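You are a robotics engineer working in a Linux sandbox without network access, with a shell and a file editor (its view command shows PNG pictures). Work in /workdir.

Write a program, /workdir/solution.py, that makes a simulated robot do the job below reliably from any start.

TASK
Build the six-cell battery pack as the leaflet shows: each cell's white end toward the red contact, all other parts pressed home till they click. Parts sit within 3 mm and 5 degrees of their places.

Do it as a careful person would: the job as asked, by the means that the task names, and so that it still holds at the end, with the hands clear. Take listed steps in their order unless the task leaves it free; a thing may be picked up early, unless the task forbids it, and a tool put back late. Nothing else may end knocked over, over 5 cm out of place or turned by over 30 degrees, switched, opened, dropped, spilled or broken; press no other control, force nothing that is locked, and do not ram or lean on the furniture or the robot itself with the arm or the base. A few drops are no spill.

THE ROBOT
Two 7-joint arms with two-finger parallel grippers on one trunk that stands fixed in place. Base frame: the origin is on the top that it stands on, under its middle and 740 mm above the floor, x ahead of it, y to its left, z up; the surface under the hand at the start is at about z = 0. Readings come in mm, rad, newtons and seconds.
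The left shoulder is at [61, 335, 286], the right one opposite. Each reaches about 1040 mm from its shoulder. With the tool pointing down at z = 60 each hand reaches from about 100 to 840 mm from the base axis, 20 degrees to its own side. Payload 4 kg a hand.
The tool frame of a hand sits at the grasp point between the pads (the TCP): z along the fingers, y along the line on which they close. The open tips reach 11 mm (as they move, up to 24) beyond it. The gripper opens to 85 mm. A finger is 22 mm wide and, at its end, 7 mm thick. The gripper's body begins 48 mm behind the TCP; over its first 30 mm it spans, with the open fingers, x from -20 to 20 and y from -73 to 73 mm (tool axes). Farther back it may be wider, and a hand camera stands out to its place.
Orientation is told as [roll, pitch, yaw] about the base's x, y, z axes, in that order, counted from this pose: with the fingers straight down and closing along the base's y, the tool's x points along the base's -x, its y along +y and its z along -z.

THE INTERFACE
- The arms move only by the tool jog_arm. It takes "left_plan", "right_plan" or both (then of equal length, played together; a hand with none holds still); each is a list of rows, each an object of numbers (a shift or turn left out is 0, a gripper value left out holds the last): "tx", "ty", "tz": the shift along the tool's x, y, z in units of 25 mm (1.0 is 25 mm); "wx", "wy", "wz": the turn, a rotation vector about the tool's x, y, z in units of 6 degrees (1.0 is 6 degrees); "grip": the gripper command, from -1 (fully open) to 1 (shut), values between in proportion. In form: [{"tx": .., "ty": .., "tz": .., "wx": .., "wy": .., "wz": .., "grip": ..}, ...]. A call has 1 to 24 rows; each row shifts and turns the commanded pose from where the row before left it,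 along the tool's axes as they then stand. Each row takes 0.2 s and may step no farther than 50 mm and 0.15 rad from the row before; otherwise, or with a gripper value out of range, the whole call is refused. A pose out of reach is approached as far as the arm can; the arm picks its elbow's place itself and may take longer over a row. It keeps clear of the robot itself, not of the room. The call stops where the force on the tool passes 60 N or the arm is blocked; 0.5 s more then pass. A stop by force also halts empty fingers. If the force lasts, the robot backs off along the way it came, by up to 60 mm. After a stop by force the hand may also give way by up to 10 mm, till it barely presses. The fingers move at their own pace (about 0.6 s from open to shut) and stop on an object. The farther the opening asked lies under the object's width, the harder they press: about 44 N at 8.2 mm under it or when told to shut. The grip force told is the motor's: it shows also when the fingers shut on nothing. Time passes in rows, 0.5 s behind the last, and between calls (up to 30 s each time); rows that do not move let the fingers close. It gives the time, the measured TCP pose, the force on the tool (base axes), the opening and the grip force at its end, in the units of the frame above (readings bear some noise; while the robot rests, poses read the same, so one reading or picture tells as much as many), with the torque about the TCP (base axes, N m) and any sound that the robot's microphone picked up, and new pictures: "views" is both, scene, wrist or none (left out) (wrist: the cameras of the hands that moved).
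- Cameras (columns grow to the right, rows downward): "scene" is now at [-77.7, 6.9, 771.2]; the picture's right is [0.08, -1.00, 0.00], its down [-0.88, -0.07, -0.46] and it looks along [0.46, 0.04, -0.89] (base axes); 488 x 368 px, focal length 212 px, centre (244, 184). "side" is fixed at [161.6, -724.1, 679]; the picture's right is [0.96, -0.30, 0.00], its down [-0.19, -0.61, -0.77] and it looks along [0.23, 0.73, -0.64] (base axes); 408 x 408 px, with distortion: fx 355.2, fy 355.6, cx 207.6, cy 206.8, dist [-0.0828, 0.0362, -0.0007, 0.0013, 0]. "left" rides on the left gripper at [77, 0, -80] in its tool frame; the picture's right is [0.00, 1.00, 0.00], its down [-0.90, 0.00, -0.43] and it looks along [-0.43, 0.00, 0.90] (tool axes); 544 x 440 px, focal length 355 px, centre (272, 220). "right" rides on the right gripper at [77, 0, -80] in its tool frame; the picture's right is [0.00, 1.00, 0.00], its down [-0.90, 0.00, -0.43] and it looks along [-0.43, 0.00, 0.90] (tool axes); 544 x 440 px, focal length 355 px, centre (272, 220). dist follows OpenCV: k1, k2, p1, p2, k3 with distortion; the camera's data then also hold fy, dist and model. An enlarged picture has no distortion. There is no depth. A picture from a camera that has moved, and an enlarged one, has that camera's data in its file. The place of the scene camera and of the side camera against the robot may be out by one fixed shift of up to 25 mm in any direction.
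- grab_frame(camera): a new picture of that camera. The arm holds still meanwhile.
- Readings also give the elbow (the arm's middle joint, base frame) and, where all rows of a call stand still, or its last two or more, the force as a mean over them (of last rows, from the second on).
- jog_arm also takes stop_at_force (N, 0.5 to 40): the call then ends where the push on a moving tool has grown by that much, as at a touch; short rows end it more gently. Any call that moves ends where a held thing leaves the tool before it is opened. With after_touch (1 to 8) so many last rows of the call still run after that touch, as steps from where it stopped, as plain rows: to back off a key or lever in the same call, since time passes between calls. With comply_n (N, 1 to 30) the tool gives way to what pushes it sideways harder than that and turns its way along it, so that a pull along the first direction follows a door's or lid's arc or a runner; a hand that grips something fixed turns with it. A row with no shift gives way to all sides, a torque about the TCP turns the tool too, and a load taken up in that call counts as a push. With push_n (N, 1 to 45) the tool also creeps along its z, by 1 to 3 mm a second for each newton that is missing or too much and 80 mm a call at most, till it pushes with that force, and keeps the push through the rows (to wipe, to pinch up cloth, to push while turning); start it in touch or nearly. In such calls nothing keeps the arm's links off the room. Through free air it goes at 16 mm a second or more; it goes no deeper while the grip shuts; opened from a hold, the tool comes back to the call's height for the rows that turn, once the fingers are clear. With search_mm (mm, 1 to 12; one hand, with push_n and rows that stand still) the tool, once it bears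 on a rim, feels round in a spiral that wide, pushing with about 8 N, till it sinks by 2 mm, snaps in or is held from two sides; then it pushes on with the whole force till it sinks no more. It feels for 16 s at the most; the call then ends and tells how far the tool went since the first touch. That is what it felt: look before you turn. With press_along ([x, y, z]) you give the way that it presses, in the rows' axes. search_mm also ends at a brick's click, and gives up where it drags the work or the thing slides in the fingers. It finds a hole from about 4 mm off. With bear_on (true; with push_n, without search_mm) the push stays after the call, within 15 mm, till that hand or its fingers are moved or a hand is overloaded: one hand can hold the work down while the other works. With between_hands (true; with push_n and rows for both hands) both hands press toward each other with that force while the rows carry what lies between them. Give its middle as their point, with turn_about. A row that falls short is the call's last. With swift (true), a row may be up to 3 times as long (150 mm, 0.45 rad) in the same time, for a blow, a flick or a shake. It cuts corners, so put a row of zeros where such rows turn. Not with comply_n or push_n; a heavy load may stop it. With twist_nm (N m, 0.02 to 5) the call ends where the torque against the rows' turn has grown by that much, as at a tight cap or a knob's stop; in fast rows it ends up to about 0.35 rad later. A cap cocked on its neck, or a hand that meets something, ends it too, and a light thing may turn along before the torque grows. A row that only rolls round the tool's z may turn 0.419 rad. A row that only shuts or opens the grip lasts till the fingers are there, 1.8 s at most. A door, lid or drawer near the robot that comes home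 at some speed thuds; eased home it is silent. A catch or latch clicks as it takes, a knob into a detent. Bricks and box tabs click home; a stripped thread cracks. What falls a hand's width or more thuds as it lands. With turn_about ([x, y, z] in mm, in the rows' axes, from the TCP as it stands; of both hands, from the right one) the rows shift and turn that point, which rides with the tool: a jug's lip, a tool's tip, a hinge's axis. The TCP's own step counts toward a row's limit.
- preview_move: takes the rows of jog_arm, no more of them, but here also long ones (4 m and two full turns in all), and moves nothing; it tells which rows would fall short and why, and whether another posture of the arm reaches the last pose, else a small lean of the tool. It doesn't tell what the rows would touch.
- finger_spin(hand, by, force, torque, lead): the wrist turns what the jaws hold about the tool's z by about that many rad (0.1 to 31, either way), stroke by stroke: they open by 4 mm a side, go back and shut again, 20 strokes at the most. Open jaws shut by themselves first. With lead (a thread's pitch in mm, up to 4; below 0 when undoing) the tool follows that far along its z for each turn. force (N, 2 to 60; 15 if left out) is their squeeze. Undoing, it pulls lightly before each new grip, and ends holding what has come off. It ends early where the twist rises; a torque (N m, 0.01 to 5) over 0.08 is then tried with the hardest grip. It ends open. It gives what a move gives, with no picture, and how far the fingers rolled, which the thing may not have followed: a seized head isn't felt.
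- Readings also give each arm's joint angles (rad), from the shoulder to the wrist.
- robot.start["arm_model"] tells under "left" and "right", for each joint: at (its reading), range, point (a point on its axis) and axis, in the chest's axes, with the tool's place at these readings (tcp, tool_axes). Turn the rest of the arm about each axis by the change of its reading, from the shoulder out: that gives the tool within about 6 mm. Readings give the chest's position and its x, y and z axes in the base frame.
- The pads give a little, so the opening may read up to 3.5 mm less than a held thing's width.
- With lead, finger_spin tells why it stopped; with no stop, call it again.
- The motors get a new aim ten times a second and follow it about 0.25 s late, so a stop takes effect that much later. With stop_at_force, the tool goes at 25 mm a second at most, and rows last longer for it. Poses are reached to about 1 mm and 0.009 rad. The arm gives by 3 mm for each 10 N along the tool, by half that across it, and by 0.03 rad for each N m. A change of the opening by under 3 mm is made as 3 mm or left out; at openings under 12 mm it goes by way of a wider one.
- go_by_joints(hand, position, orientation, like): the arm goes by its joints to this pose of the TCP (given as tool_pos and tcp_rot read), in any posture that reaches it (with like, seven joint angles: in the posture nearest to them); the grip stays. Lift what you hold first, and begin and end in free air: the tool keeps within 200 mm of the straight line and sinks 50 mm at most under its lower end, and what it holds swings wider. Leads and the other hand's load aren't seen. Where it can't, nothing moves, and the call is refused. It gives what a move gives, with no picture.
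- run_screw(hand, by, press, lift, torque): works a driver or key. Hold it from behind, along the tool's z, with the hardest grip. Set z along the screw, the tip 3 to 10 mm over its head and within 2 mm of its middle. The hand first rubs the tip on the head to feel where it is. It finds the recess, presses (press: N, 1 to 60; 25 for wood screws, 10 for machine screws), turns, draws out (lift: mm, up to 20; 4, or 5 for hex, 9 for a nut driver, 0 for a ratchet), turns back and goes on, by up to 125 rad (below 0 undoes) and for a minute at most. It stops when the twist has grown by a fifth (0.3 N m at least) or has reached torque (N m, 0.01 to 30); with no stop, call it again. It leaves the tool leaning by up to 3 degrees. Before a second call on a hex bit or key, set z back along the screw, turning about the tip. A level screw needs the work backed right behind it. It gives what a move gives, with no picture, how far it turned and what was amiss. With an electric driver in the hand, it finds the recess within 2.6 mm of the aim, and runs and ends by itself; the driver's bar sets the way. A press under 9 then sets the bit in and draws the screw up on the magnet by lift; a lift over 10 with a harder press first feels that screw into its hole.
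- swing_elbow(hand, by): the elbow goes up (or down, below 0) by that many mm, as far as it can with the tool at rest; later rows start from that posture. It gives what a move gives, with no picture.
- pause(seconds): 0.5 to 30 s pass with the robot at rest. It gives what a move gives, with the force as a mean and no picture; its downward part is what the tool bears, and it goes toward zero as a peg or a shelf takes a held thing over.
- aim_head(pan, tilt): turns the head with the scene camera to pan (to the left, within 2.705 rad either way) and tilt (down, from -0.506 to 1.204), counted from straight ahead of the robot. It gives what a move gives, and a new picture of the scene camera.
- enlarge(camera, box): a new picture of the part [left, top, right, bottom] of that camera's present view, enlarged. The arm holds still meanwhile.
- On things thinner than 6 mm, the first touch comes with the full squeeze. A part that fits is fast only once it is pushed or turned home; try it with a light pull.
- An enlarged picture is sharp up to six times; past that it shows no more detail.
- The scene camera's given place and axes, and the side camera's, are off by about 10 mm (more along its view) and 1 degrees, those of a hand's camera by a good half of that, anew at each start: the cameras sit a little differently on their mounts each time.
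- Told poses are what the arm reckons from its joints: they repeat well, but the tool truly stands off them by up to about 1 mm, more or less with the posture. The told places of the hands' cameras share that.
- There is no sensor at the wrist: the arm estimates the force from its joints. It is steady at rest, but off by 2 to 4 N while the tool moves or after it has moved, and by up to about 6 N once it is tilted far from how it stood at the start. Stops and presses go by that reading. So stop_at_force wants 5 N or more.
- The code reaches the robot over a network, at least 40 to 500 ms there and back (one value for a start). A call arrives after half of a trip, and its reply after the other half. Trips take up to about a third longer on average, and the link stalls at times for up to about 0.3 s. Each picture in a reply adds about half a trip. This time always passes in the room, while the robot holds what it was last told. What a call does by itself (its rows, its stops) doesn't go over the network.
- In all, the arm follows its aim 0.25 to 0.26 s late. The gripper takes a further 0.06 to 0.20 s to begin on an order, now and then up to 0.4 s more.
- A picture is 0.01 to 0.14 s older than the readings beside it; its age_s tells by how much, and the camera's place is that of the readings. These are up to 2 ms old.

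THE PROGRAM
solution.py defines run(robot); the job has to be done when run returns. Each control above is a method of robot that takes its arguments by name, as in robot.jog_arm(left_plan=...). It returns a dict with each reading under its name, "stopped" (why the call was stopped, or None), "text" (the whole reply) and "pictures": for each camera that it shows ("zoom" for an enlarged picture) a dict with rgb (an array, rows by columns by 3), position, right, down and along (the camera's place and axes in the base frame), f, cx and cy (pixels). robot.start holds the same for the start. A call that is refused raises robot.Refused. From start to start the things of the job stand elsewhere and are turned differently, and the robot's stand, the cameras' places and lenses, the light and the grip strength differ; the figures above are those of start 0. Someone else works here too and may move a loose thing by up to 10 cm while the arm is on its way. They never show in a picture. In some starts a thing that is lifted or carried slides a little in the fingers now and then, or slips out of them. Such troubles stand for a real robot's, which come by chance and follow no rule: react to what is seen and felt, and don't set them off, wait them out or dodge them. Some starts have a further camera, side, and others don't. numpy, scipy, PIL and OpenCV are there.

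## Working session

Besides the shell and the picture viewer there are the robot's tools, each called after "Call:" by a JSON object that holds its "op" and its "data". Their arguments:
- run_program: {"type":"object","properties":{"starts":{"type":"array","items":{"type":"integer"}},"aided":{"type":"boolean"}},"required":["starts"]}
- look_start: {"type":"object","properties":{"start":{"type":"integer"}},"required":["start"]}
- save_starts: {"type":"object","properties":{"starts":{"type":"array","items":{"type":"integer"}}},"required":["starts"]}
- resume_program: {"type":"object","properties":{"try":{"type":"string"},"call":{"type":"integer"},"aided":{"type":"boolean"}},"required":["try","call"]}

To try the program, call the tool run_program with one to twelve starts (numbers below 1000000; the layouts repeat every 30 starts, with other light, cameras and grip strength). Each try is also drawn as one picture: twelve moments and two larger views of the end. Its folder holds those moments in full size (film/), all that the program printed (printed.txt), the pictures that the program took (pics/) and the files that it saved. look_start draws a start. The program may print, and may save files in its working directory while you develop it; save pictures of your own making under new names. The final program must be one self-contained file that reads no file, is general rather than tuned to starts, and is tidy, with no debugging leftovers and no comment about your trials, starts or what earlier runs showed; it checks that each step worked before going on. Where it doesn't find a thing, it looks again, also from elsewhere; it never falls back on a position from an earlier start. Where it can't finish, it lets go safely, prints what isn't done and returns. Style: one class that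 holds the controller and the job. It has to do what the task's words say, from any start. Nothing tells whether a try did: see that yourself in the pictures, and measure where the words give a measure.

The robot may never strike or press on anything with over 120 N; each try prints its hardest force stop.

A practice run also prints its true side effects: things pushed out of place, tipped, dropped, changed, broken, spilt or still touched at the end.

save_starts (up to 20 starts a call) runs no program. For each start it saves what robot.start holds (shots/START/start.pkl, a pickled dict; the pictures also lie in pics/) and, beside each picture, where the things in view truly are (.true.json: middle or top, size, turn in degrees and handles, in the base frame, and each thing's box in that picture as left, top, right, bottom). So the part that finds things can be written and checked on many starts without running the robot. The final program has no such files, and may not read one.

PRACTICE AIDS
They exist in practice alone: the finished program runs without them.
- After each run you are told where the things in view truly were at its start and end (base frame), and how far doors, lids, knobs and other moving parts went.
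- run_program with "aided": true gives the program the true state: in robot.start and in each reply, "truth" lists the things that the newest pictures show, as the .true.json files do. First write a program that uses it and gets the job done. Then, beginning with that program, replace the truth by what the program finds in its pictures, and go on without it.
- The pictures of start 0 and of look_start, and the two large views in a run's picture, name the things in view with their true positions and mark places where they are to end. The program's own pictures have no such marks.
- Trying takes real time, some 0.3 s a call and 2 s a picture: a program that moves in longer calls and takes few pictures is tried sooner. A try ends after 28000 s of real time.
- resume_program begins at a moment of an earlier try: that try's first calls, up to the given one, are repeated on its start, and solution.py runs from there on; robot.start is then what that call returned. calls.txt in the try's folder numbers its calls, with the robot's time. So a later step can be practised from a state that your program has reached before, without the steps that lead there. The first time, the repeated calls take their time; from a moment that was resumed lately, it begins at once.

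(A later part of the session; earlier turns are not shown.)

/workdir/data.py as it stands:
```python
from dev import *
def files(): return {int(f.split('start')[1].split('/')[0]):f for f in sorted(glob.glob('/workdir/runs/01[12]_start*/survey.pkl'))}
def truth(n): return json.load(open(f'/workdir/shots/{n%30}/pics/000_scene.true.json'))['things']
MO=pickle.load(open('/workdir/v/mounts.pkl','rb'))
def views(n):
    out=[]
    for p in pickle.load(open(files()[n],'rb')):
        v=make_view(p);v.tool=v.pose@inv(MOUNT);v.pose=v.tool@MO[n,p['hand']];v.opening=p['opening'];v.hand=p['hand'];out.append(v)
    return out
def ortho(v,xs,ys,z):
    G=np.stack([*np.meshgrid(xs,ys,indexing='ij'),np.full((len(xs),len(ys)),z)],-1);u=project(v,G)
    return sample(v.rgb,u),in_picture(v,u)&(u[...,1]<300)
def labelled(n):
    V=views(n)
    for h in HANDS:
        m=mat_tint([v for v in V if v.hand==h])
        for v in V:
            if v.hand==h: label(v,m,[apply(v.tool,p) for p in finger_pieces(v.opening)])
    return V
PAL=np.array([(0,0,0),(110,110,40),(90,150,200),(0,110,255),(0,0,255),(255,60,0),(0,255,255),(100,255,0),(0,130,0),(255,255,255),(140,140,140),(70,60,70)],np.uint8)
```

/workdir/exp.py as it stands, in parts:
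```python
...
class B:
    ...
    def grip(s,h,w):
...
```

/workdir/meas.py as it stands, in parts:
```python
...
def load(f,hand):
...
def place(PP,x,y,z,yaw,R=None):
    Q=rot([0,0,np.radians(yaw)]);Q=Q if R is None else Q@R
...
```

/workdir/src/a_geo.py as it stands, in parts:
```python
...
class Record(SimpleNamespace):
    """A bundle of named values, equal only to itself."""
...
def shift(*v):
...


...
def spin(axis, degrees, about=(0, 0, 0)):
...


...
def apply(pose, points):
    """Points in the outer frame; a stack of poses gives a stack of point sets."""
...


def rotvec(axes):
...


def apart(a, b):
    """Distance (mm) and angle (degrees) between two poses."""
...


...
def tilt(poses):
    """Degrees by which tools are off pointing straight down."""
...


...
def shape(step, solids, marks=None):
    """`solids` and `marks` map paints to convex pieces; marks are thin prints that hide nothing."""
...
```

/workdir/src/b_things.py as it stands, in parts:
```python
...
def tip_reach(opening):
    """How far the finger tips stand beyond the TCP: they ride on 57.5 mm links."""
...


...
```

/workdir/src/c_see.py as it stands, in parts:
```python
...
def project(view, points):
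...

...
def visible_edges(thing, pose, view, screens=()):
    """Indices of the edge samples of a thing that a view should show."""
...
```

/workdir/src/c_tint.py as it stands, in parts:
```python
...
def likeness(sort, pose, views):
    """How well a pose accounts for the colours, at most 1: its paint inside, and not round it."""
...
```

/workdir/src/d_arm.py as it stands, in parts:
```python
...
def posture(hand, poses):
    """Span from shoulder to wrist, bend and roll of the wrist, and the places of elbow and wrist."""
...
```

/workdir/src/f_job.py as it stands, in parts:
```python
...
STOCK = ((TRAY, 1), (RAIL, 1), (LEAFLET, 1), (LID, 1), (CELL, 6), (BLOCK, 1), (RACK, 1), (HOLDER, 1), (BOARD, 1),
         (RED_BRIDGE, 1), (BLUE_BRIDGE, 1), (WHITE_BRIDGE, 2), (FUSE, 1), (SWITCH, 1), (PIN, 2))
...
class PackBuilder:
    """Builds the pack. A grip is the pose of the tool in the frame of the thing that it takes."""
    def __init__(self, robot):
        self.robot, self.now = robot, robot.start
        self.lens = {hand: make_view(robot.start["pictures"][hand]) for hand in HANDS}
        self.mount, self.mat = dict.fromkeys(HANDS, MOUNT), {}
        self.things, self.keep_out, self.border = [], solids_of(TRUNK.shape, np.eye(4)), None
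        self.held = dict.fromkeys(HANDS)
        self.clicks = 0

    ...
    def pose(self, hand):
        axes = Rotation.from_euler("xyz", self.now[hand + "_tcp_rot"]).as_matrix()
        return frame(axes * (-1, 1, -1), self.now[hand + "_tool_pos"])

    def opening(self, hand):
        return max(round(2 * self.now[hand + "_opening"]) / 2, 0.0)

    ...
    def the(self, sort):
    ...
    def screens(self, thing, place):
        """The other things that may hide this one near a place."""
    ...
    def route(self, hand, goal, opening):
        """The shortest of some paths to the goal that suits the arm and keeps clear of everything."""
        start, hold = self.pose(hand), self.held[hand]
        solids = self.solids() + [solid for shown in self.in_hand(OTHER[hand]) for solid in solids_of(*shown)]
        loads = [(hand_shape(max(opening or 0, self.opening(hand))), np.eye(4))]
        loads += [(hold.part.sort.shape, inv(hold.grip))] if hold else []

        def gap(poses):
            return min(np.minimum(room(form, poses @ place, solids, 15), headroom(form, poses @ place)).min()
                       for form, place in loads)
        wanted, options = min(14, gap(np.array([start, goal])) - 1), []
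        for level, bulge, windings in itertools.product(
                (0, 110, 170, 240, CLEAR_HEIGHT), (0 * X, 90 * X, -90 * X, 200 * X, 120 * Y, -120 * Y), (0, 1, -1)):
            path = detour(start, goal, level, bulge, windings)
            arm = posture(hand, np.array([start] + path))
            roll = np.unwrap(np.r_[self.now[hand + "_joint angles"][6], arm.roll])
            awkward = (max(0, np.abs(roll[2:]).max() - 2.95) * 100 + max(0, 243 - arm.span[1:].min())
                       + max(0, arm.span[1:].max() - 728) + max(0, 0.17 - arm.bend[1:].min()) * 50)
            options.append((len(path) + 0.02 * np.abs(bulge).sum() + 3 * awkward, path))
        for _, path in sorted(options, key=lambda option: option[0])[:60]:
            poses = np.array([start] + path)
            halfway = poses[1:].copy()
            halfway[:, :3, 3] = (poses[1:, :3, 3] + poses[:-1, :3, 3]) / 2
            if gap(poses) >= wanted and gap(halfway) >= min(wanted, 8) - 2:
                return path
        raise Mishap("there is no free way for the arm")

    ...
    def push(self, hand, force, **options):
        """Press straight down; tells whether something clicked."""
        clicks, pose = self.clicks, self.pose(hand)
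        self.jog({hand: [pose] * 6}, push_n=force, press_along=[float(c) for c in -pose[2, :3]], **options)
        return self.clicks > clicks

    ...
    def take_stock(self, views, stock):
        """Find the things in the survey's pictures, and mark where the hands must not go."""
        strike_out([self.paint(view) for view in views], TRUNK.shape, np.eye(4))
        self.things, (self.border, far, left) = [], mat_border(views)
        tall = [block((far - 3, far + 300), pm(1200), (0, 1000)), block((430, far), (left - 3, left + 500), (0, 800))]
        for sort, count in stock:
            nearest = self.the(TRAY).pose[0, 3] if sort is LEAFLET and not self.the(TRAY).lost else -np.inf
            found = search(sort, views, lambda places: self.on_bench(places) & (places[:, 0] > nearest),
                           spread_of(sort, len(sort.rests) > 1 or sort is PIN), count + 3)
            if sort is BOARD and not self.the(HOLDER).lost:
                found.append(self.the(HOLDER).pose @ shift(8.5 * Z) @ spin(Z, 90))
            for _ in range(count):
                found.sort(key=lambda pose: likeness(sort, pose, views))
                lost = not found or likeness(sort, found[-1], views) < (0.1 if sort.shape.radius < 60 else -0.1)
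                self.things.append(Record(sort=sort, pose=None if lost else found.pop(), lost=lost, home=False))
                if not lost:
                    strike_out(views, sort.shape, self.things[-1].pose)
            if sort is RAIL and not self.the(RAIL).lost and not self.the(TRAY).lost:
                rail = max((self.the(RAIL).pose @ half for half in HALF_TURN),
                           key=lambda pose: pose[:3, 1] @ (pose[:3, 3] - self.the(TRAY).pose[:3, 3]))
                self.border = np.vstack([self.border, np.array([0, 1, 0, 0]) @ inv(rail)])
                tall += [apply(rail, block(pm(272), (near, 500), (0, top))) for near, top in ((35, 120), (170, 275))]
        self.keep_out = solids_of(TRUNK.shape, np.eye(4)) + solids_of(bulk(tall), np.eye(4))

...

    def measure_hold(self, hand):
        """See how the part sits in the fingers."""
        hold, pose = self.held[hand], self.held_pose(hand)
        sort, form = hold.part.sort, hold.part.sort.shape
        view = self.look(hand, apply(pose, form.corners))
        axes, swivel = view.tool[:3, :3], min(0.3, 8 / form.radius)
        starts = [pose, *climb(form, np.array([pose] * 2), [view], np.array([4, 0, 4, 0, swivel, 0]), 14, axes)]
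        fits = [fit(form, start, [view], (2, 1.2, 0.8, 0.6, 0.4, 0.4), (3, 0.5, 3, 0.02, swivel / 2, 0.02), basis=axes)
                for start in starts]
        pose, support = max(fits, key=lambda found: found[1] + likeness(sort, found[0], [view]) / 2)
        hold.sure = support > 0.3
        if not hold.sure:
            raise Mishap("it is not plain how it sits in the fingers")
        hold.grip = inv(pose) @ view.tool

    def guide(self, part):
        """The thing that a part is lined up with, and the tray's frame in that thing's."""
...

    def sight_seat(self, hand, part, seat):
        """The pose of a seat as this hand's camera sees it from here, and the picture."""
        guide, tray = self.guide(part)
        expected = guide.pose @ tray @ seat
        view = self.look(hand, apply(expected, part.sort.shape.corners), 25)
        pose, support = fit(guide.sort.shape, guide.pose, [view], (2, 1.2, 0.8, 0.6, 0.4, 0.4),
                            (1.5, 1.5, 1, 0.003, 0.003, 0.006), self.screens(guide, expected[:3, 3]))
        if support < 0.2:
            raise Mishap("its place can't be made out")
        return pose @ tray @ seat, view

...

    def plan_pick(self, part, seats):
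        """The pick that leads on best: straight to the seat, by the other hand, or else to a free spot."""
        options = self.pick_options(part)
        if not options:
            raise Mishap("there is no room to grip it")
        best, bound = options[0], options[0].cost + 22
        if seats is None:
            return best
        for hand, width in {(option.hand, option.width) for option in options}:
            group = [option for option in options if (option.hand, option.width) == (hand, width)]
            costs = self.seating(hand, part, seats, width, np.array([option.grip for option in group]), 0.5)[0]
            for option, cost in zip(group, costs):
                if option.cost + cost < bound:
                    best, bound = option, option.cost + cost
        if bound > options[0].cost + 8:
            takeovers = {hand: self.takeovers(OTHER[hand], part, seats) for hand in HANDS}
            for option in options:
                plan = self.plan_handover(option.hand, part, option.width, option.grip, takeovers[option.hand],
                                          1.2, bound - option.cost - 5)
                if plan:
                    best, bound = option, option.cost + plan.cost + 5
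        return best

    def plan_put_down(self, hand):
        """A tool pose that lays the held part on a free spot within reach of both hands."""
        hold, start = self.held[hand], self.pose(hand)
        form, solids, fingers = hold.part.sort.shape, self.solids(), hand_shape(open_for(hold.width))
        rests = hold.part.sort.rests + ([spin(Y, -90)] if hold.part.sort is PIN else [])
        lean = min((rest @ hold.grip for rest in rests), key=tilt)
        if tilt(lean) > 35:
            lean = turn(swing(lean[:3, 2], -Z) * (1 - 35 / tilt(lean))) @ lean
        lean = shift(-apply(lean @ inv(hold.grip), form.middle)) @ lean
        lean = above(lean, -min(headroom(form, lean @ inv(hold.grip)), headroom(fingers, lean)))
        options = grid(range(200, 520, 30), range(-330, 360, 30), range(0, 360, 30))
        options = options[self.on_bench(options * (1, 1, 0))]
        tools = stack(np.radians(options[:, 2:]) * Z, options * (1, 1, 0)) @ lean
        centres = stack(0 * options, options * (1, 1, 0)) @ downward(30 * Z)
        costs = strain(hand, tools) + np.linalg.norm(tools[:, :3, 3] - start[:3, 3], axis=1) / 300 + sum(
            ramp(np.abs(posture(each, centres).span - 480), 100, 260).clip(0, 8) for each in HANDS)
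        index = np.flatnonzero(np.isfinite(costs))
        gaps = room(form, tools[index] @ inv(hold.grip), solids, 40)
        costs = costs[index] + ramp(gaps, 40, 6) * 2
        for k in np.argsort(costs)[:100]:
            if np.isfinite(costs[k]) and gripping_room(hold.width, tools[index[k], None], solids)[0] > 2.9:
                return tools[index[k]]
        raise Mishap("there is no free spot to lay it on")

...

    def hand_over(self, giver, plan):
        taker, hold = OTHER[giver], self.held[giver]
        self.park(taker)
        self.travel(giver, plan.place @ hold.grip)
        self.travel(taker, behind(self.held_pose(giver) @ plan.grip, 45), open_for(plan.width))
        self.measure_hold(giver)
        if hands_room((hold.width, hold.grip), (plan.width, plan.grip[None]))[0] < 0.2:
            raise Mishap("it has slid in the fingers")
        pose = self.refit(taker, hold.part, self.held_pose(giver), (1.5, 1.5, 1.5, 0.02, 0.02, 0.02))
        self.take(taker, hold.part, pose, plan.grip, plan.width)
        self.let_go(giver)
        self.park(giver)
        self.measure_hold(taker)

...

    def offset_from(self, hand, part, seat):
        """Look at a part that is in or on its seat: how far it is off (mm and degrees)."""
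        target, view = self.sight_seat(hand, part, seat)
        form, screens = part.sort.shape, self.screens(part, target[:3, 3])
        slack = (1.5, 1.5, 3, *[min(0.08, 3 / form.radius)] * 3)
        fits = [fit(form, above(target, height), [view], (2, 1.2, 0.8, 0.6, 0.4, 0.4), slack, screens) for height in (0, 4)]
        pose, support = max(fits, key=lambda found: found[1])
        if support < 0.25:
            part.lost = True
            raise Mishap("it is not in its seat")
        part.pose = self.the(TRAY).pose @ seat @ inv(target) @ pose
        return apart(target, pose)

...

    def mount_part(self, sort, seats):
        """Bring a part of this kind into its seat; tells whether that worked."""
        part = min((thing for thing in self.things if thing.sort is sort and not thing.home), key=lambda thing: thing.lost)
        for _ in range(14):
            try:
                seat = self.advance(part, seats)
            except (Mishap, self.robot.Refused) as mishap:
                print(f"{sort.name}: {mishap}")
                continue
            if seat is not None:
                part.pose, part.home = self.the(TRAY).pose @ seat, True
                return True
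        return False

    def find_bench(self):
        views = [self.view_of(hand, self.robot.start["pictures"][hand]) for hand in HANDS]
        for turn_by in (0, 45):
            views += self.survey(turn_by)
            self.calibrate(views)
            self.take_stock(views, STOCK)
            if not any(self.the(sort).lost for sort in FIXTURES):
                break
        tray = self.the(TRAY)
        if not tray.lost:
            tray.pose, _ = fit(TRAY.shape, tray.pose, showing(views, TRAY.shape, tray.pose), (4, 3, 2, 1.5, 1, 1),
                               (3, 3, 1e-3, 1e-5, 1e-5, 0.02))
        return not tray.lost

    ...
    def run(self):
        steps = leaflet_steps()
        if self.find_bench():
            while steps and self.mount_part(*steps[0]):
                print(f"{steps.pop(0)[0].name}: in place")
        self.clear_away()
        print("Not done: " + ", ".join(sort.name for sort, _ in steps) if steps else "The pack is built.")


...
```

View /workdir/v/a.png

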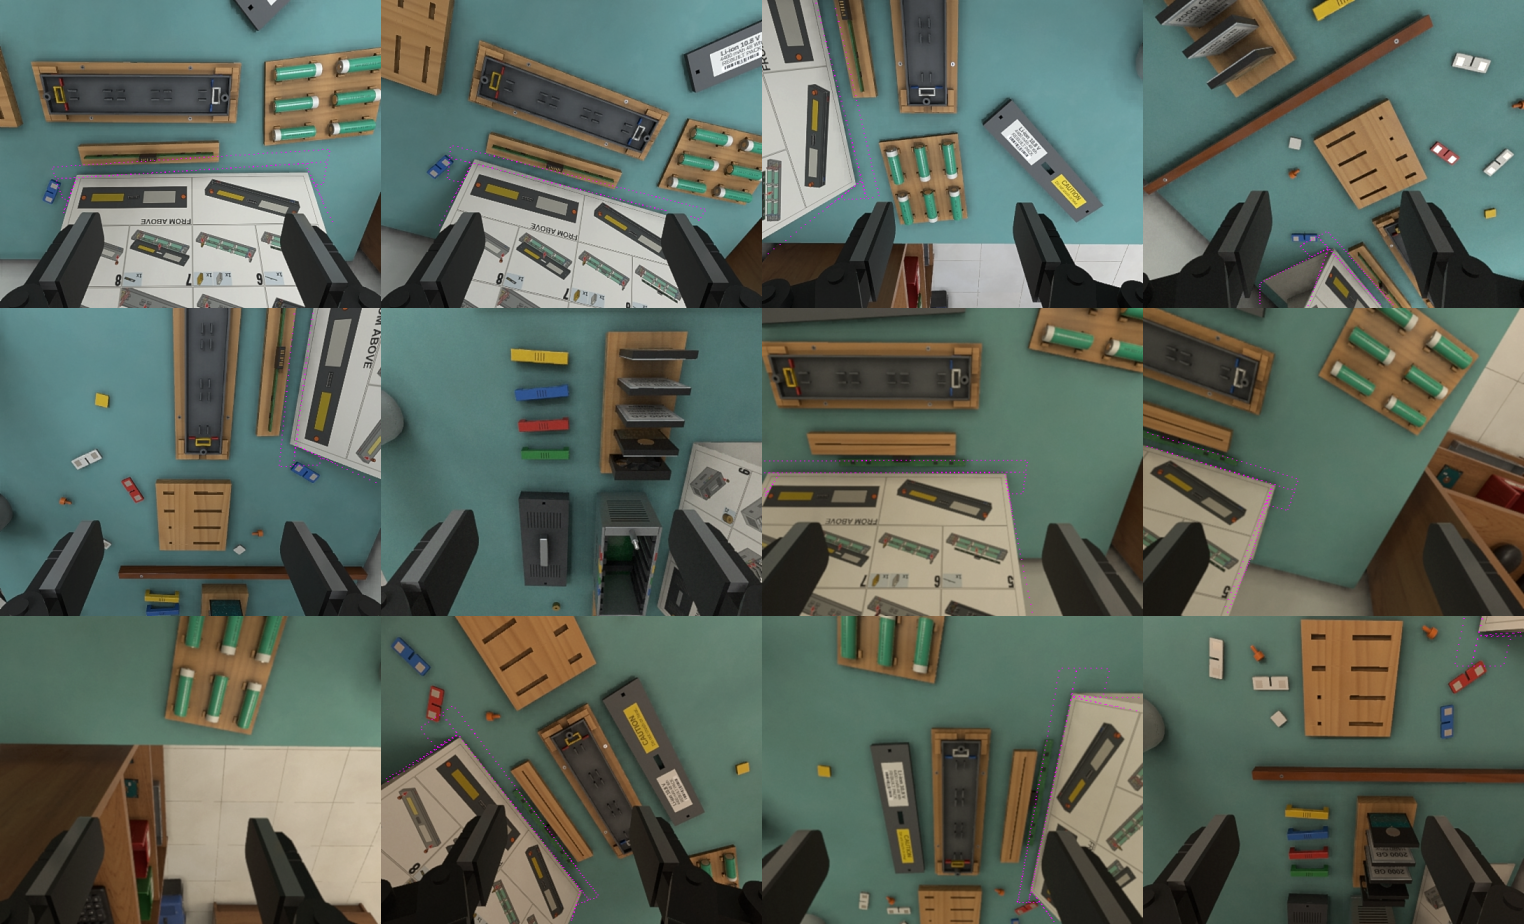

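```bash
cd /workdir; (timeout 560 python offline.py 0 3 5 6 > /tmp/s1.txt 2>&1 & timeout 560 python offline.py 13 16 18 27 > /tmp/s2.txt 2>&1; wait); cat /tmp/s1.txt /tmp/s2.txt
```

```text
0 stock 14 [] br:r19 t0 2H52 4(4s)|br:r52 t9 1H5 6(4s)|br:l52 t6 0H5 1(4s)|br:l52 t9 1H5 1(4s)|ce:l18 t15 2D 0(3s)|ce:l18 t14 1D 0(2s)|ce:l18 t15 1D 0(1s)|ce:l18 t14 1D 0(2s)|ce:l18 t15 1D 0(1s)|ce:l18 t15 1D 0(1s)|board FAIL [553.57  43.68   5.57]|sw:r19 t11 6H19 4(8s)|fu:r19 t4 3H19 4(9s)|li:l60 t0 0D 0(0s)|pi:r5 t15 2H13 4(17s)|pi:l5 t1 4H13 4(20s)|
3 stock 15 [] br:l52 t5 3H5 6(5s)|br:r19 t0 0H52 4(4s)|br:l52 t2 1H5 1(3s)|br:l52 t4 1H5 1(4s)|ce:l18 t15 1D 0(3s)|ce:l18 t15 1D 0(2s)|ce:l18 t0 1D 0(3s)|ce:l18 t15 1D 0(2s)|ce:l18 t0 1D 0(1s)|ce:l18 t0 2D 0(1s)|bo:l28 t5 2H8 1(3s)|sw:l19 t7 3H19 5(9s)|fu:r19 t4 4H19 4(12s)|li:r60 t0 0D 0(0s)|pi:r5 t0 2H13 4(25s)|pi:l5 t5 2H13 5(23s)|
5 stock 20 [] br:r19 t4 1H52 4(6s)|br:l52 t14 4H5 6(7s)|br:l52 t10 1H5 1(5s)|br:l52 t9 1H5 1(6s)|ce:l18 t0 1D 0(4s)|ce:l18 t15 1D 0(3s)|ce:l18 t14 1D 0(3s)|ce:l18 t0 1D 0(5s)|ce:r18 t0 1D 1(5s)|ce:l18 t14 1D 0(4s)|board FAIL [507.62 -78.53   3.3 ]|sw:r19 t6 6H19 4(12s)|fu:r19 t3 1RELAY 0(10s)|li:l60 t0 0D 0(0s)|pi:r5 t11 6H13 4(29s)|pi:l5 t10 3H13 4(27s)|
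6 stock 20 [] br:l19 t0 0H52 4(6s)|br:l52 t34 7D 2(1s)|br:l52 t0 1H5 1(6s)|white bridge FAIL [ 525.69 -109.8     8.72]|ce:r18 t0 1D 0(6s)|ce:l18 t15 1D 0(4s)|ce:l18 t0 1D 0(5s)|ce:l18 t0 1D 0(4s)|ce:l18 t0 1D 1(3s)|ce:l18 t0 2D 0(2s)|bo:l28 t4 1H8 3(3s)|sw:r19 t23 4RELAY 0(9s)|fu:r19 t13 4H19 5(13s)|li:l60 t0 0D 0(0s)|pi:r5 t5 2H13 5(27s)|pi:r5 t6 5H13 4(34s)|
13 stock 15 [] br:l19 t2 1H52 5(5s)|br:l52 t3 0H5 6(5s)|br:r52 t12 4H5 2(4s)|br:l52 t0 2H5 2(4s)|ce:r18 t0 1D 0(4s)|ce:l18 t15 1D 0(2s)|ce:l18 t15 1D 1(2s)|ce:r18 t0 1D 1(3s)|ce:l18 t0 1D 0(2s)|ce:l18 t0 1D 0(3s)|bo:r28 t21 1H8 1(4s)|sw:l19 t5 5H19 7(9s)|fu:r19 t5 4H19 5(11s)|li:l60 t0 0D 0(0s)|pi:r5 t2 6H13 4(18s)|pi:l5 t9 2H13 4(25s)|
16 stock 15 [] br:l52 t0 0H5 6(4s)|br:l19 t12 5H52 4(4s)|br:l52 t6 0H5 2(4s)|br:r52 t0 0H5 1(4s)|ce:r18 t0 1D 0(2s)|ce:r18 t0 1D 0(3s)|ce:l18 t15 1D 0(3s)|ce:r18 t0 1D 0(3s)|ce:r18 t0 1D 1(3s)|ce:r18 t15 2D 0(3s)|board FAIL [534.55 -42.31   7.42]|sw:r19 t0 3H19 4(11s)|fu:l19 t0 0RELAY 0(11s)|li:l60 t0 1D 0(0s)|pi:l5 t8 5H13 4(31s)|pi:l5 t10 2H13 4(24s)|
18 stock 21 [] br:r19 t4 0H52 4(6s)|br:l19 t0 2H52 4(7s)|br:l52 t5 3H5 1(6s)|br:l52 t11 0H5 2(5s)|ce:l18 t15 1D 0(4s)|ce:l18 t15 1D 0(4s)|ce:l18 t0 1D 1(4s)|ce:l18 t0 1D 0(2s)|ce:l18 t15 1D 2(3s)|ce:l18 t14 1D 1(3s)|board FAIL [441.71  41.58  10.06]|sw:l19 t4 2H19 4(10s)|fu:r19 t0 2H19 6(10s)|li:r60 t0 0D 0(0s)|pi:r5 t12 2H13 4(27s)|pi:l5 t7 2H13 4(23s)|
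27 stock 19 [] br:l52 t12 0H5 6(9s)|br:r52 t0 5H5 6(3s)|br:r52 t5 2H5 1(5s)|br:r52 t4 0H5 1(3s)|ce:l18 t0 2D 0(3s)|ce:l18 t0 2D 0(2s)|ce:l18 t0 1D 0(3s)|ce:l18 t0 1D 1(2s)|ce:l18 t0 2D 0(2s)|ce:l18 t0 2D 0(2s)|board FAIL [527.08 272.18   7.47]|sw:r19 t8 6H19 3(7s)|fu:r19 t9 5H19 3(11s)|li:l60 t15 7D 2(0s)|pi:l5 t14 2H13 4(22s)|pi:r5 t10 2H13 4(17s)|
```

```bash
cd /workdir; cat > devtail.py <<'E'


# ======== development only ========
import os, pickle, time, traceback, glob
np.set_printoptions(precision=2, suppress=True, linewidth=200)
_LOG = open('log.txt', 'w', buffering=1); _T0 = time.time(); _B = [None]; _N = [0]; _CUR = ['']
def _log(*a): print('%6.1f %4d' % (_B[0].now['t'], time.time() - _T0), *a, file=_LOG)
def _six(p): return np.r_[p[:3, 3], np.degrees(rotvec(p))].round(1)
def _save(tag, views, form, pose, screens=()):
    ims = []
    for v in views:
        im = np.clip(v.rgb[..., ::-1] * 1.3, 0, 255).astype(np.uint8).copy()
        if pose is not None:
            for q in project(v, apply(pose, form.at[visible_edges(form, pose, v, screens)])).round().astype(int): im[q[1]:q[1] + 1, q[0]:q[0] + 2] = (255, 0, 255)
        ims.append(im[:440, :544] if im.shape[:2] == (440, 544) else cv2.resize(im, (544, 440)))
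    _N[0] += 1; name = 'o%03d_%s_%s' % (_N[0], _CUR[0], tag)
    cv2.imwrite(name + '.jpg', np.hstack(ims), [1, 85])
    return name
_VIEWS = []; _FITS = []
_fit0 = fit
def fit(*a, **k):
    r = _fit0(*a, **k); _FITS.append(r); del _FITS[:-12]; return r
def _wrap(name, after=None, before=None):
    f = getattr(PackBuilder, name)
    def g(self, *a, **k):
        _B[0] = self; _FITS.clear() if name in ('locate', 'refit', 'measure_hold', 'sight_seat') else 0
        pre = before(self, *a, **k) if before else None
        try: r = f(self, *a, **k)
        except Exception as e:
            if name in ('refit', 'measure_hold', 'sight_seat', 'offset_from') and _VIEWS:
                _log('  FAILED', name, e, [round(x[1], 2) for x in _FITS], _save(name + 'X', _VIEWS[-1:], None, None))
            if name == 'advance': _log('MISHAP', repr(e), '' if isinstance(e, Mishap) else traceback.format_exc())
            raise
        if after: after(self, r, pre, *a, **k)
        return r
    setattr(PackBuilder, name, g)
def _dump(tag, **k):
    def plain(v): return {a: b for a, b in vars(v).items() if a not in ('cache', 'screens', 'paint')}
    k['views'] = [plain(v) for v in k['views']]; b = _B[0]
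    k.update(mat=b.mat, things=[(t.sort.name, t.pose, t.lost, t.home) for t in b.things]); pickle.dump(k, open(tag + '.pkl', 'wb'))
def _sup(): return [round(x[1], 2) for x in _FITS]
def _cmd(self, r, pre, **k):
    n = self.now; hs = [h for h in HANDS if h + '_plan' in k]
    extra = [l for l in n['text'].split('\n') if not l.startswith(('left', 'right', 't:', 'chest', 'head'))]
    opts = {a: b for a, b in k.items() if not a.endswith('_plan') and a != 'press_along'}
    if n['stopped'] or extra or 'push_n' in opts or VERBOSE:
        for h in hs: _log('     cmd', h[0], len(k[h + '_plan']), opts or '', n[h + '_tool_pos'], 'F', n[h + '_force'], 'w', n[h + '_opening'], n['stopped'] or '', *extra)
_wrap('command', _cmd)
_wrap('look', lambda s, r, p, *a, **k: (_VIEWS.append(r), _VIEWS.__delitem__(slice(0, -6))))
_wrap('travel', lambda s, r, p, h, g, o=None: _log('   travel', h[0], g[:3, 3].round(), 'tilt %.0f' % tilt(g), 'q', np.round(s.now[h + '_joint angles'], 1), 'roll %.1f' % posture(h, g).roll, 'err', np.round(apart(s.pose(h), g), 1)))
_wrap('settle', lambda s, r, p, h, g, t=4: _log('   settle', h[0], p, '->', _six(inv(g) @ s.pose(h))), lambda s, h, g, t=4: np.round(apart(s.pose(h), g), 1))
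_wrap('creep', lambda s, r, p, h, g, st=4: _log('   creep', h[0], r, _six(inv(g) @ s.pose(h))))
def _locate(s, r, p, part, views):
    n = _save('locate', views, part.sort.shape, part.pose); _dump(n, views=views, before=p, after=part.pose, sort=part.sort.name)
    _log('  locate', r, _six(part.pose), 'moved', np.round(apart(p, part.pose), 1), _sup(), 'like %.2f' % likeness(part.sort, part.pose, views), n)
_wrap('locate', _locate, lambda s, part, v: part.pose.copy())
_wrap('examine', lambda s, r, p, part: _log('  examine', r, _save('exam', _VIEWS[-4:] if not r else _VIEWS[-2:], part.sort.shape, part.pose) if part.sort in (FUSE, SWITCH) else ''))
_wrap('seek', lambda s, r, p, part: _log('  seek', _six(part.pose), _save('seek', _VIEWS[-3:], part.sort.shape, part.pose)))
_wrap('refit', lambda s, r, p, h, part, pose, sl: _log('  refit', h[0], (r[:3, 3] - pose[:3, 3]).round(1), np.degrees(rotvec(r @ inv(pose))).round(1), _sup(), _save('refit', _VIEWS[-1:], part.sort.shape, r)))
def _hold(s, r, p, h):
    hold = s.held[h]; n = _save('hold', _VIEWS[-1:], hold.part.sort.shape, _VIEWS[-1].tool @ inv(hold.grip))
    _dump(n, views=_VIEWS[-1:], before=p, after=hold.grip, sort=hold.part.sort.name)
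    _log('  hold', h[0], 'w', s.opening(h), 'moved', (apply(inv(hold.grip), hold.part.sort.shape.middle) - apply(inv(p), hold.part.sort.shape.middle)).round(1), np.degrees(rotvec(inv(hold.grip) @ p)).round(1), _sup(), n)
_wrap('measure_hold', _hold, lambda s, h: s.held[h].grip.copy())
def _sight(s, r, p, h, part, seat):
    g, t = s.guide(part); e = g.pose @ t @ seat
    _log('  sight', h[0], (r[0][:3, 3] - e[:3, 3]).round(1), np.degrees(rotvec(r[0] @ inv(e))).round(1), _sup(), _save('sight', _VIEWS[-1:], g.sort.shape, r[0] @ inv(t @ seat), s.screens(g, e[:3, 3])))
_wrap('sight_seat', _sight)
_wrap('offset_from', lambda s, r, p, h, part, seat: _log('  offset', np.round(r, 1), _six(inv(seat) @ inv(s.the(TRAY).pose) @ part.pose), _sup(), _save('offset', _VIEWS[-1:], part.sort.shape, _FITS[-1][0] if _FITS[-1][1] > _FITS[-2][1] else _FITS[-2][0])))
_wrap('plan_pick', lambda s, r, p, part, seats: _log(' PICK', r.hand, 'w', r.width, 'cost %.1f tilt %.0f' % (r.cost, tilt(r.pose @ r.grip)), 'tip', apply(r.grip, (0, 0, tip_reach(r.width))).round(1), 'appr', r.grip[:3, 2].round(2)))
_wrap('hand_over', None, lambda s, h, r: _log(' HANDOVER from', h, 'w', r.width, 'cost %.1f' % r.cost, 'tip', apply(r.grip, (0, 0, tip_reach(r.width))).round(1), 'at', r.place[:3, 3].round()))
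_wrap('insert', lambda s, r, p, h, seat: _log('  inserted, click', r), lambda s, h, seat: _log(' INSERT', h))
_wrap('press', lambda s, r, p, *a: _log('  pressed, click', r))
_wrap('put_down', None, lambda s, h: _log(' PUTDOWN', h))
_wrap('take', lambda s, r, p, h, *a: _log('  took', h[0], s.now[h + '_opening']))
_wrap('advance')
def _begin(s, sort, seats):
    k = sum(t.home for t in s.things); _CUR[0] = '%02d%s' % (k, sort.name.split()[-1][:3]); _log('PART', k, sort.name)
    s.now = s.robot.pause(seconds=0.5) if k else s.now
    pickle.dump(dict(t=s.now['t'], things=[(t.sort.name, t.pose, t.lost, t.home) for t in s.things], keep=s.keep_out, border=s.border, mount=s.mount, mat=s.mat,
                     lens={h: {a: b for a, b in vars(v).items() if a != 'cache'} for h, v in s.lens.items()}), open('state%02d.pkl' % k, 'wb'))
_wrap('mount_part', None, _begin)
_wrap('find_bench', lambda s, r, p: _log('bench', [(t.sort.name, None if t.lost else t.pose[:3, 3].round().tolist()) for t in s.things], [_six(inv(MOUNT) @ m) for m in s.mount.values()]))
_steps0 = leaflet_steps
def run(robot):
    global leaflet_steps
    done = 0
    if RESUME:
        S = pickle.load(open(RESUME, 'rb')); K = {s.name: s for s, _ in STOCK}
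        robot.start['pictures'] = {h: robot.grab_frame(camera=h)['pictures'][h] for h in HANDS}
        b = PackBuilder(robot); b.things = [Record(sort=K[n], pose=p, lost=l, home=h) for n, p, l, h in S['things']]
        b.keep_out, b.border, b.mount, b.mat = S['keep'], S['border'], S['mount'], S['mat']; b.find_bench = lambda: True
        done = sum(t.home for t in b.things)
    else: b = PackBuilder(robot)
    _B[0] = b; leaflet_steps = lambda: _steps0()[done:LAST]
    import io, contextlib
    out = io.StringIO()
    try:
        with contextlib.redirect_stdout(out): b.run()
    finally:
        L = out.getvalue().splitlines(); print(sum('in place' in l for l in L), 'placed;', '; '.join(l for l in L if 'in place' not in l)[:600], 'real', round(time.time() - _T0))
E
cat > build.sh <<'E'
#!/bin/bash
# ./build.sh final | ./build.sh [LAST] [RESUME] [VERBOSE]
cd /workdir; cat src/[a-y]_*.py > solution.py
if [ "$1" != final ]; then echo "LAST=${1:-99};RESUME='$2';VERBOSE=${3:-0}" >> solution.py; cat devtail.py >> solution.py; fi
python -m py_compile solution.py
E
chmod +x build.sh; python - <<'E'
s=open('/workdir/src/f_job.py').read()
s=s.replace('''            if sort is BOARD and not self.the(HOLDER).lost:
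                found.append(self.the(HOLDER).pose @ shift(8.5 * Z) @ spin(Z, 90))
            for _ in range(count):
                found.sort(key=lambda pose: likeness(sort, pose, views))
                lost = not found or likeness(sort, found[-1], views) < (0.1 if sort.shape.radius < 60 else -0.1)
''','''            if sort is BOARD and not self.the(HOLDER).lost and (not found or likeness(sort, found[0], views) < 0.45):
                found = [self.the(HOLDER).pose @ shift(8.5 * Z) @ spin(Z, 90)]
            for _ in range(count):
                found.sort(key=lambda pose: likeness(sort, pose, views))
                lost = not found or likeness(sort, found[-1], views) < (0.1 if sort.shape.radius < 60 else -0.3)
''')
open('/workdir/src/f_job.py','w').write(s)
E
./build.sh 99 "" 1; head -30 runs/009_start0/calls.txt
```

```text
1 3.3 s jog_arm
2 7.6 s jog_arm
3 8.0 s enlarge
4 10.8 s jog_arm
5 12.3 s jog_arm
6 14.0 s jog_arm
7 14.4 s enlarge
8 17.6 s jog_arm
9 24.1 s jog_arm
10 25.6 s jog_arm
11 26.0 s grab_frame
12 26.7 s grab_frame
13 27.3 s enlarge
14 28.0 s preview_move
15 30.3 s jog_arm
16 30.8 s grab_frame
17 31.5 s grab_frame
18 33.2 s jog_arm
19 34.9 s jog_arm
20 36.3 s jog_arm
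21 36.7 s grab_frame
22 37.4 s enlarge
23 40.0 s jog_arm
24 43.0 s jog_arm
25 44.8 s jog_arm
26 45.2 s enlarge
27 46.6 s jog_arm
28 49.1 s jog_arm
29 49.5 s enlarge
30 51.9 s jog_arm
```

Call:
{"op": "run_program", "data": {"starts": [1,4]}}

```text
start 1: the program ran to its end; ended at 286 s after 107 calls; force stops 0; side effects: none; picture: runs/015_start1/film.png
truly, at the start (base frame, mm): lithium cell middle [289.0, 339.0, 17.0], turned -107.0 degrees; lithium cell middle [335.0, 326.0, 17.0], turned 73.0 degrees; lithium cell middle [381.0, 312.0, 17.0], turned -107.0 degrees; lithium cell middle [263.0, 251.0, 17.0], turned 73.0 degrees; lithium cell middle [309.0, 237.0, 17.0], turned 73.0 degrees; lithium cell middle [355.0, 224.0, 17.0], turned -107.0 degrees; blue contact bridge middle [234.0, -267.0, 3.0], turned -86.0 degrees; red contact bridge middle [533.0, -277.0, 3.0], turned -42.0 degrees; white contact bridge middle [354.0, 5.0, 3.0], turned 18.0 degrees; white contact bridge middle [518.0, -164.0, 3.0], turned -99.0 degrees; protection board middle [516.0, -14.0, 21.0], turned -85.0 degrees; yellow fuse middle [288.0, -357.0, 3.0], turned -94.0 degrees; white thermal switch middle [236.0, -429.0, 3.0], turned -53.0 degrees; battery lid middle [203.0, -58.0, 7.0], turned -88.0 degrees; locking pin middle [326.0, -412.0, 7.0], turned -116.0 degrees; locking pin middle [294.0, -297.0, 7.0], turned -94.0 degrees
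truly, at the end (base frame, mm): lithium cell middle [289.0, 339.0, 17.0], turned -107.0 degrees; lithium cell middle [335.0, 326.0, 17.0], turned 73.0 degrees; lithium cell middle [381.0, 312.0, 17.0], turned -107.0 degrees; lithium cell middle [263.0, 251.0, 17.0], turned 73.0 degrees; lithium cell middle [309.0, 237.0, 17.0], turned 73.0 degrees; lithium cell middle [355.0, 224.0, 17.0], turned -107.0 degrees; blue contact bridge middle [234.0, -267.0, 3.0], turned -86.0 degrees; red contact bridge middle [292.0, 0.0, 3.0], turned 30.0 degrees; white contact bridge middle [354.0, 5.0, 3.0], turned 18.0 degrees; white contact bridge middle [518.0, -164.0, 3.0], turned -99.0 degrees; protection board middle [516.0, -14.0, 21.0], turned -85.0 degrees; yellow fuse middle [288.0, -357.0, 3.0], turned -94.0 degrees; white thermal switch middle [236.0, -429.0, 3.0], turned -53.0 degrees; battery lid middle [203.0, -58.0, 7.0], turned -88.0 degrees; locking pin middle [326.0, -412.0, 7.0], turned -116.0 degrees; locking pin middle [294.0, -297.0, 7.0], turned -94.0 degrees
0 placed; red bridge: it is not where it was; red bridge: it is not where it was; red bridge: it is not where it was; red bridge: it is not where it was; red bridge: it is not where it was; red bridge: it is not where it was; red bridge: it is not where it was; red bridge: it is not where it was; red bridge: it is not where it was; red bridge: it is not where it was; red bridge: it is not where it was; red bridge: it is not where it was; red bridge: it is not where it was; red bridge: it is not where it was; Not done: red bridge, blue bridge, white bridge, white bridge, cell, cell, cell, cell, cell, cel real 240

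start 4: the program ran to its end; ended at 217 s after 140 calls; force stops 0; side effects: wb minus is still touched; picture: runs/015_start4/film.png
truly, at the start (base frame, mm): lithium cell middle [247.0, 323.0, 17.0], turned -92.0 degrees; lithium cell middle [295.0, 321.0, 17.0], turned 88.0 degrees; lithium cell middle [342.0, 319.0, 17.0], turned -92.0 degrees; lithium cell middle [243.0, 231.0, 17.0], turned 88.0 degrees; lithium cell middle [291.0, 229.0, 17.0], turned 88.0 degrees; lithium cell middle [339.0, 227.0, 17.0], turned -92.0 degrees; blue contact bridge middle [288.0, -333.0, 3.0], turned -81.0 degrees; red contact bridge middle [214.0, -54.0, 3.0], turned 148.0 degrees; white contact bridge middle [362.0, -88.0, 3.0], turned -165.0 degrees; white contact bridge middle [399.0, -434.0, 3.0], turned -66.0 degrees; protection board middle [524.0, -40.0, 21.0], turned -90.0 degrees; yellow fuse middle [508.0, -204.0, 3.0], turned -80.0 degrees; white thermal switch middle [476.0, 25.0, 3.0], turned 87.0 degrees; battery lid middle [284.0, 25.0, 7.0], turned -82.0 degrees; locking pin middle [530.0, -378.0, 7.0], turned -32.0 degrees; locking pin middle [294.0, -282.0, 7.0], turned -169.0 degrees
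truly, at the end (base frame, mm): lithium cell middle [247.0, 323.0, 17.0], turned -92.0 degrees; lithium cell middle [295.0, 321.0, 17.0], turned 88.0 degrees; lithium cell middle [342.0, 319.0, 17.0], turned -92.0 degrees; lithium cell middle [243.0, 231.0, 17.0], turned 88.0 degrees; lithium cell middle [291.0, 229.0, 17.0], turned 88.0 degrees; lithium cell middle [339.0, 227.0, 17.0], turned -92.0 degrees; blue contact bridge middle [413.0, 44.0, 60.0], turned -119.0 degrees; red contact bridge middle [420.0, -143.0, 23.0], turned 90.0 degrees; white contact bridge middle [362.0, -88.0, 3.0], turned -165.0 degrees; white contact bridge middle [399.0, -434.0, 3.0], turned -66.0 degrees; protection board middle [524.0, -40.0, 21.0], turned -90.0 degrees; yellow fuse middle [508.0, -204.0, 3.0], turned -80.0 degrees; white thermal switch middle [476.0, 25.0, 3.0], turned 87.0 degrees; battery lid middle [284.0, 25.0, 7.0], turned -82.0 degrees; locking pin middle [530.0, -378.0, 7.0], turned -32.0 degrees; locking pin middle [294.0, -282.0, 7.0], turned -169.0 degrees
1 placed; blue bridge: the arm did not get to its goal; blue bridge: the arm did not get to its goal; blue bridge: the arm did not get to its goal; blue bridge: the arm did not get to its goal; blue bridge: the arm did not get to its goal; blue bridge: the arm did not get to its goal; blue bridge: the arm did not get to its goal; blue bridge: the arm did not get to its goal; blue bridge: the arm did not get to its goal; blue bridge: the arm did not get to its goal; blue bridge: the arm did not get to its goal; blue bridge: the arm did not get to its goal; blue bridge: the arm did not get to its goal; ri real 172
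```

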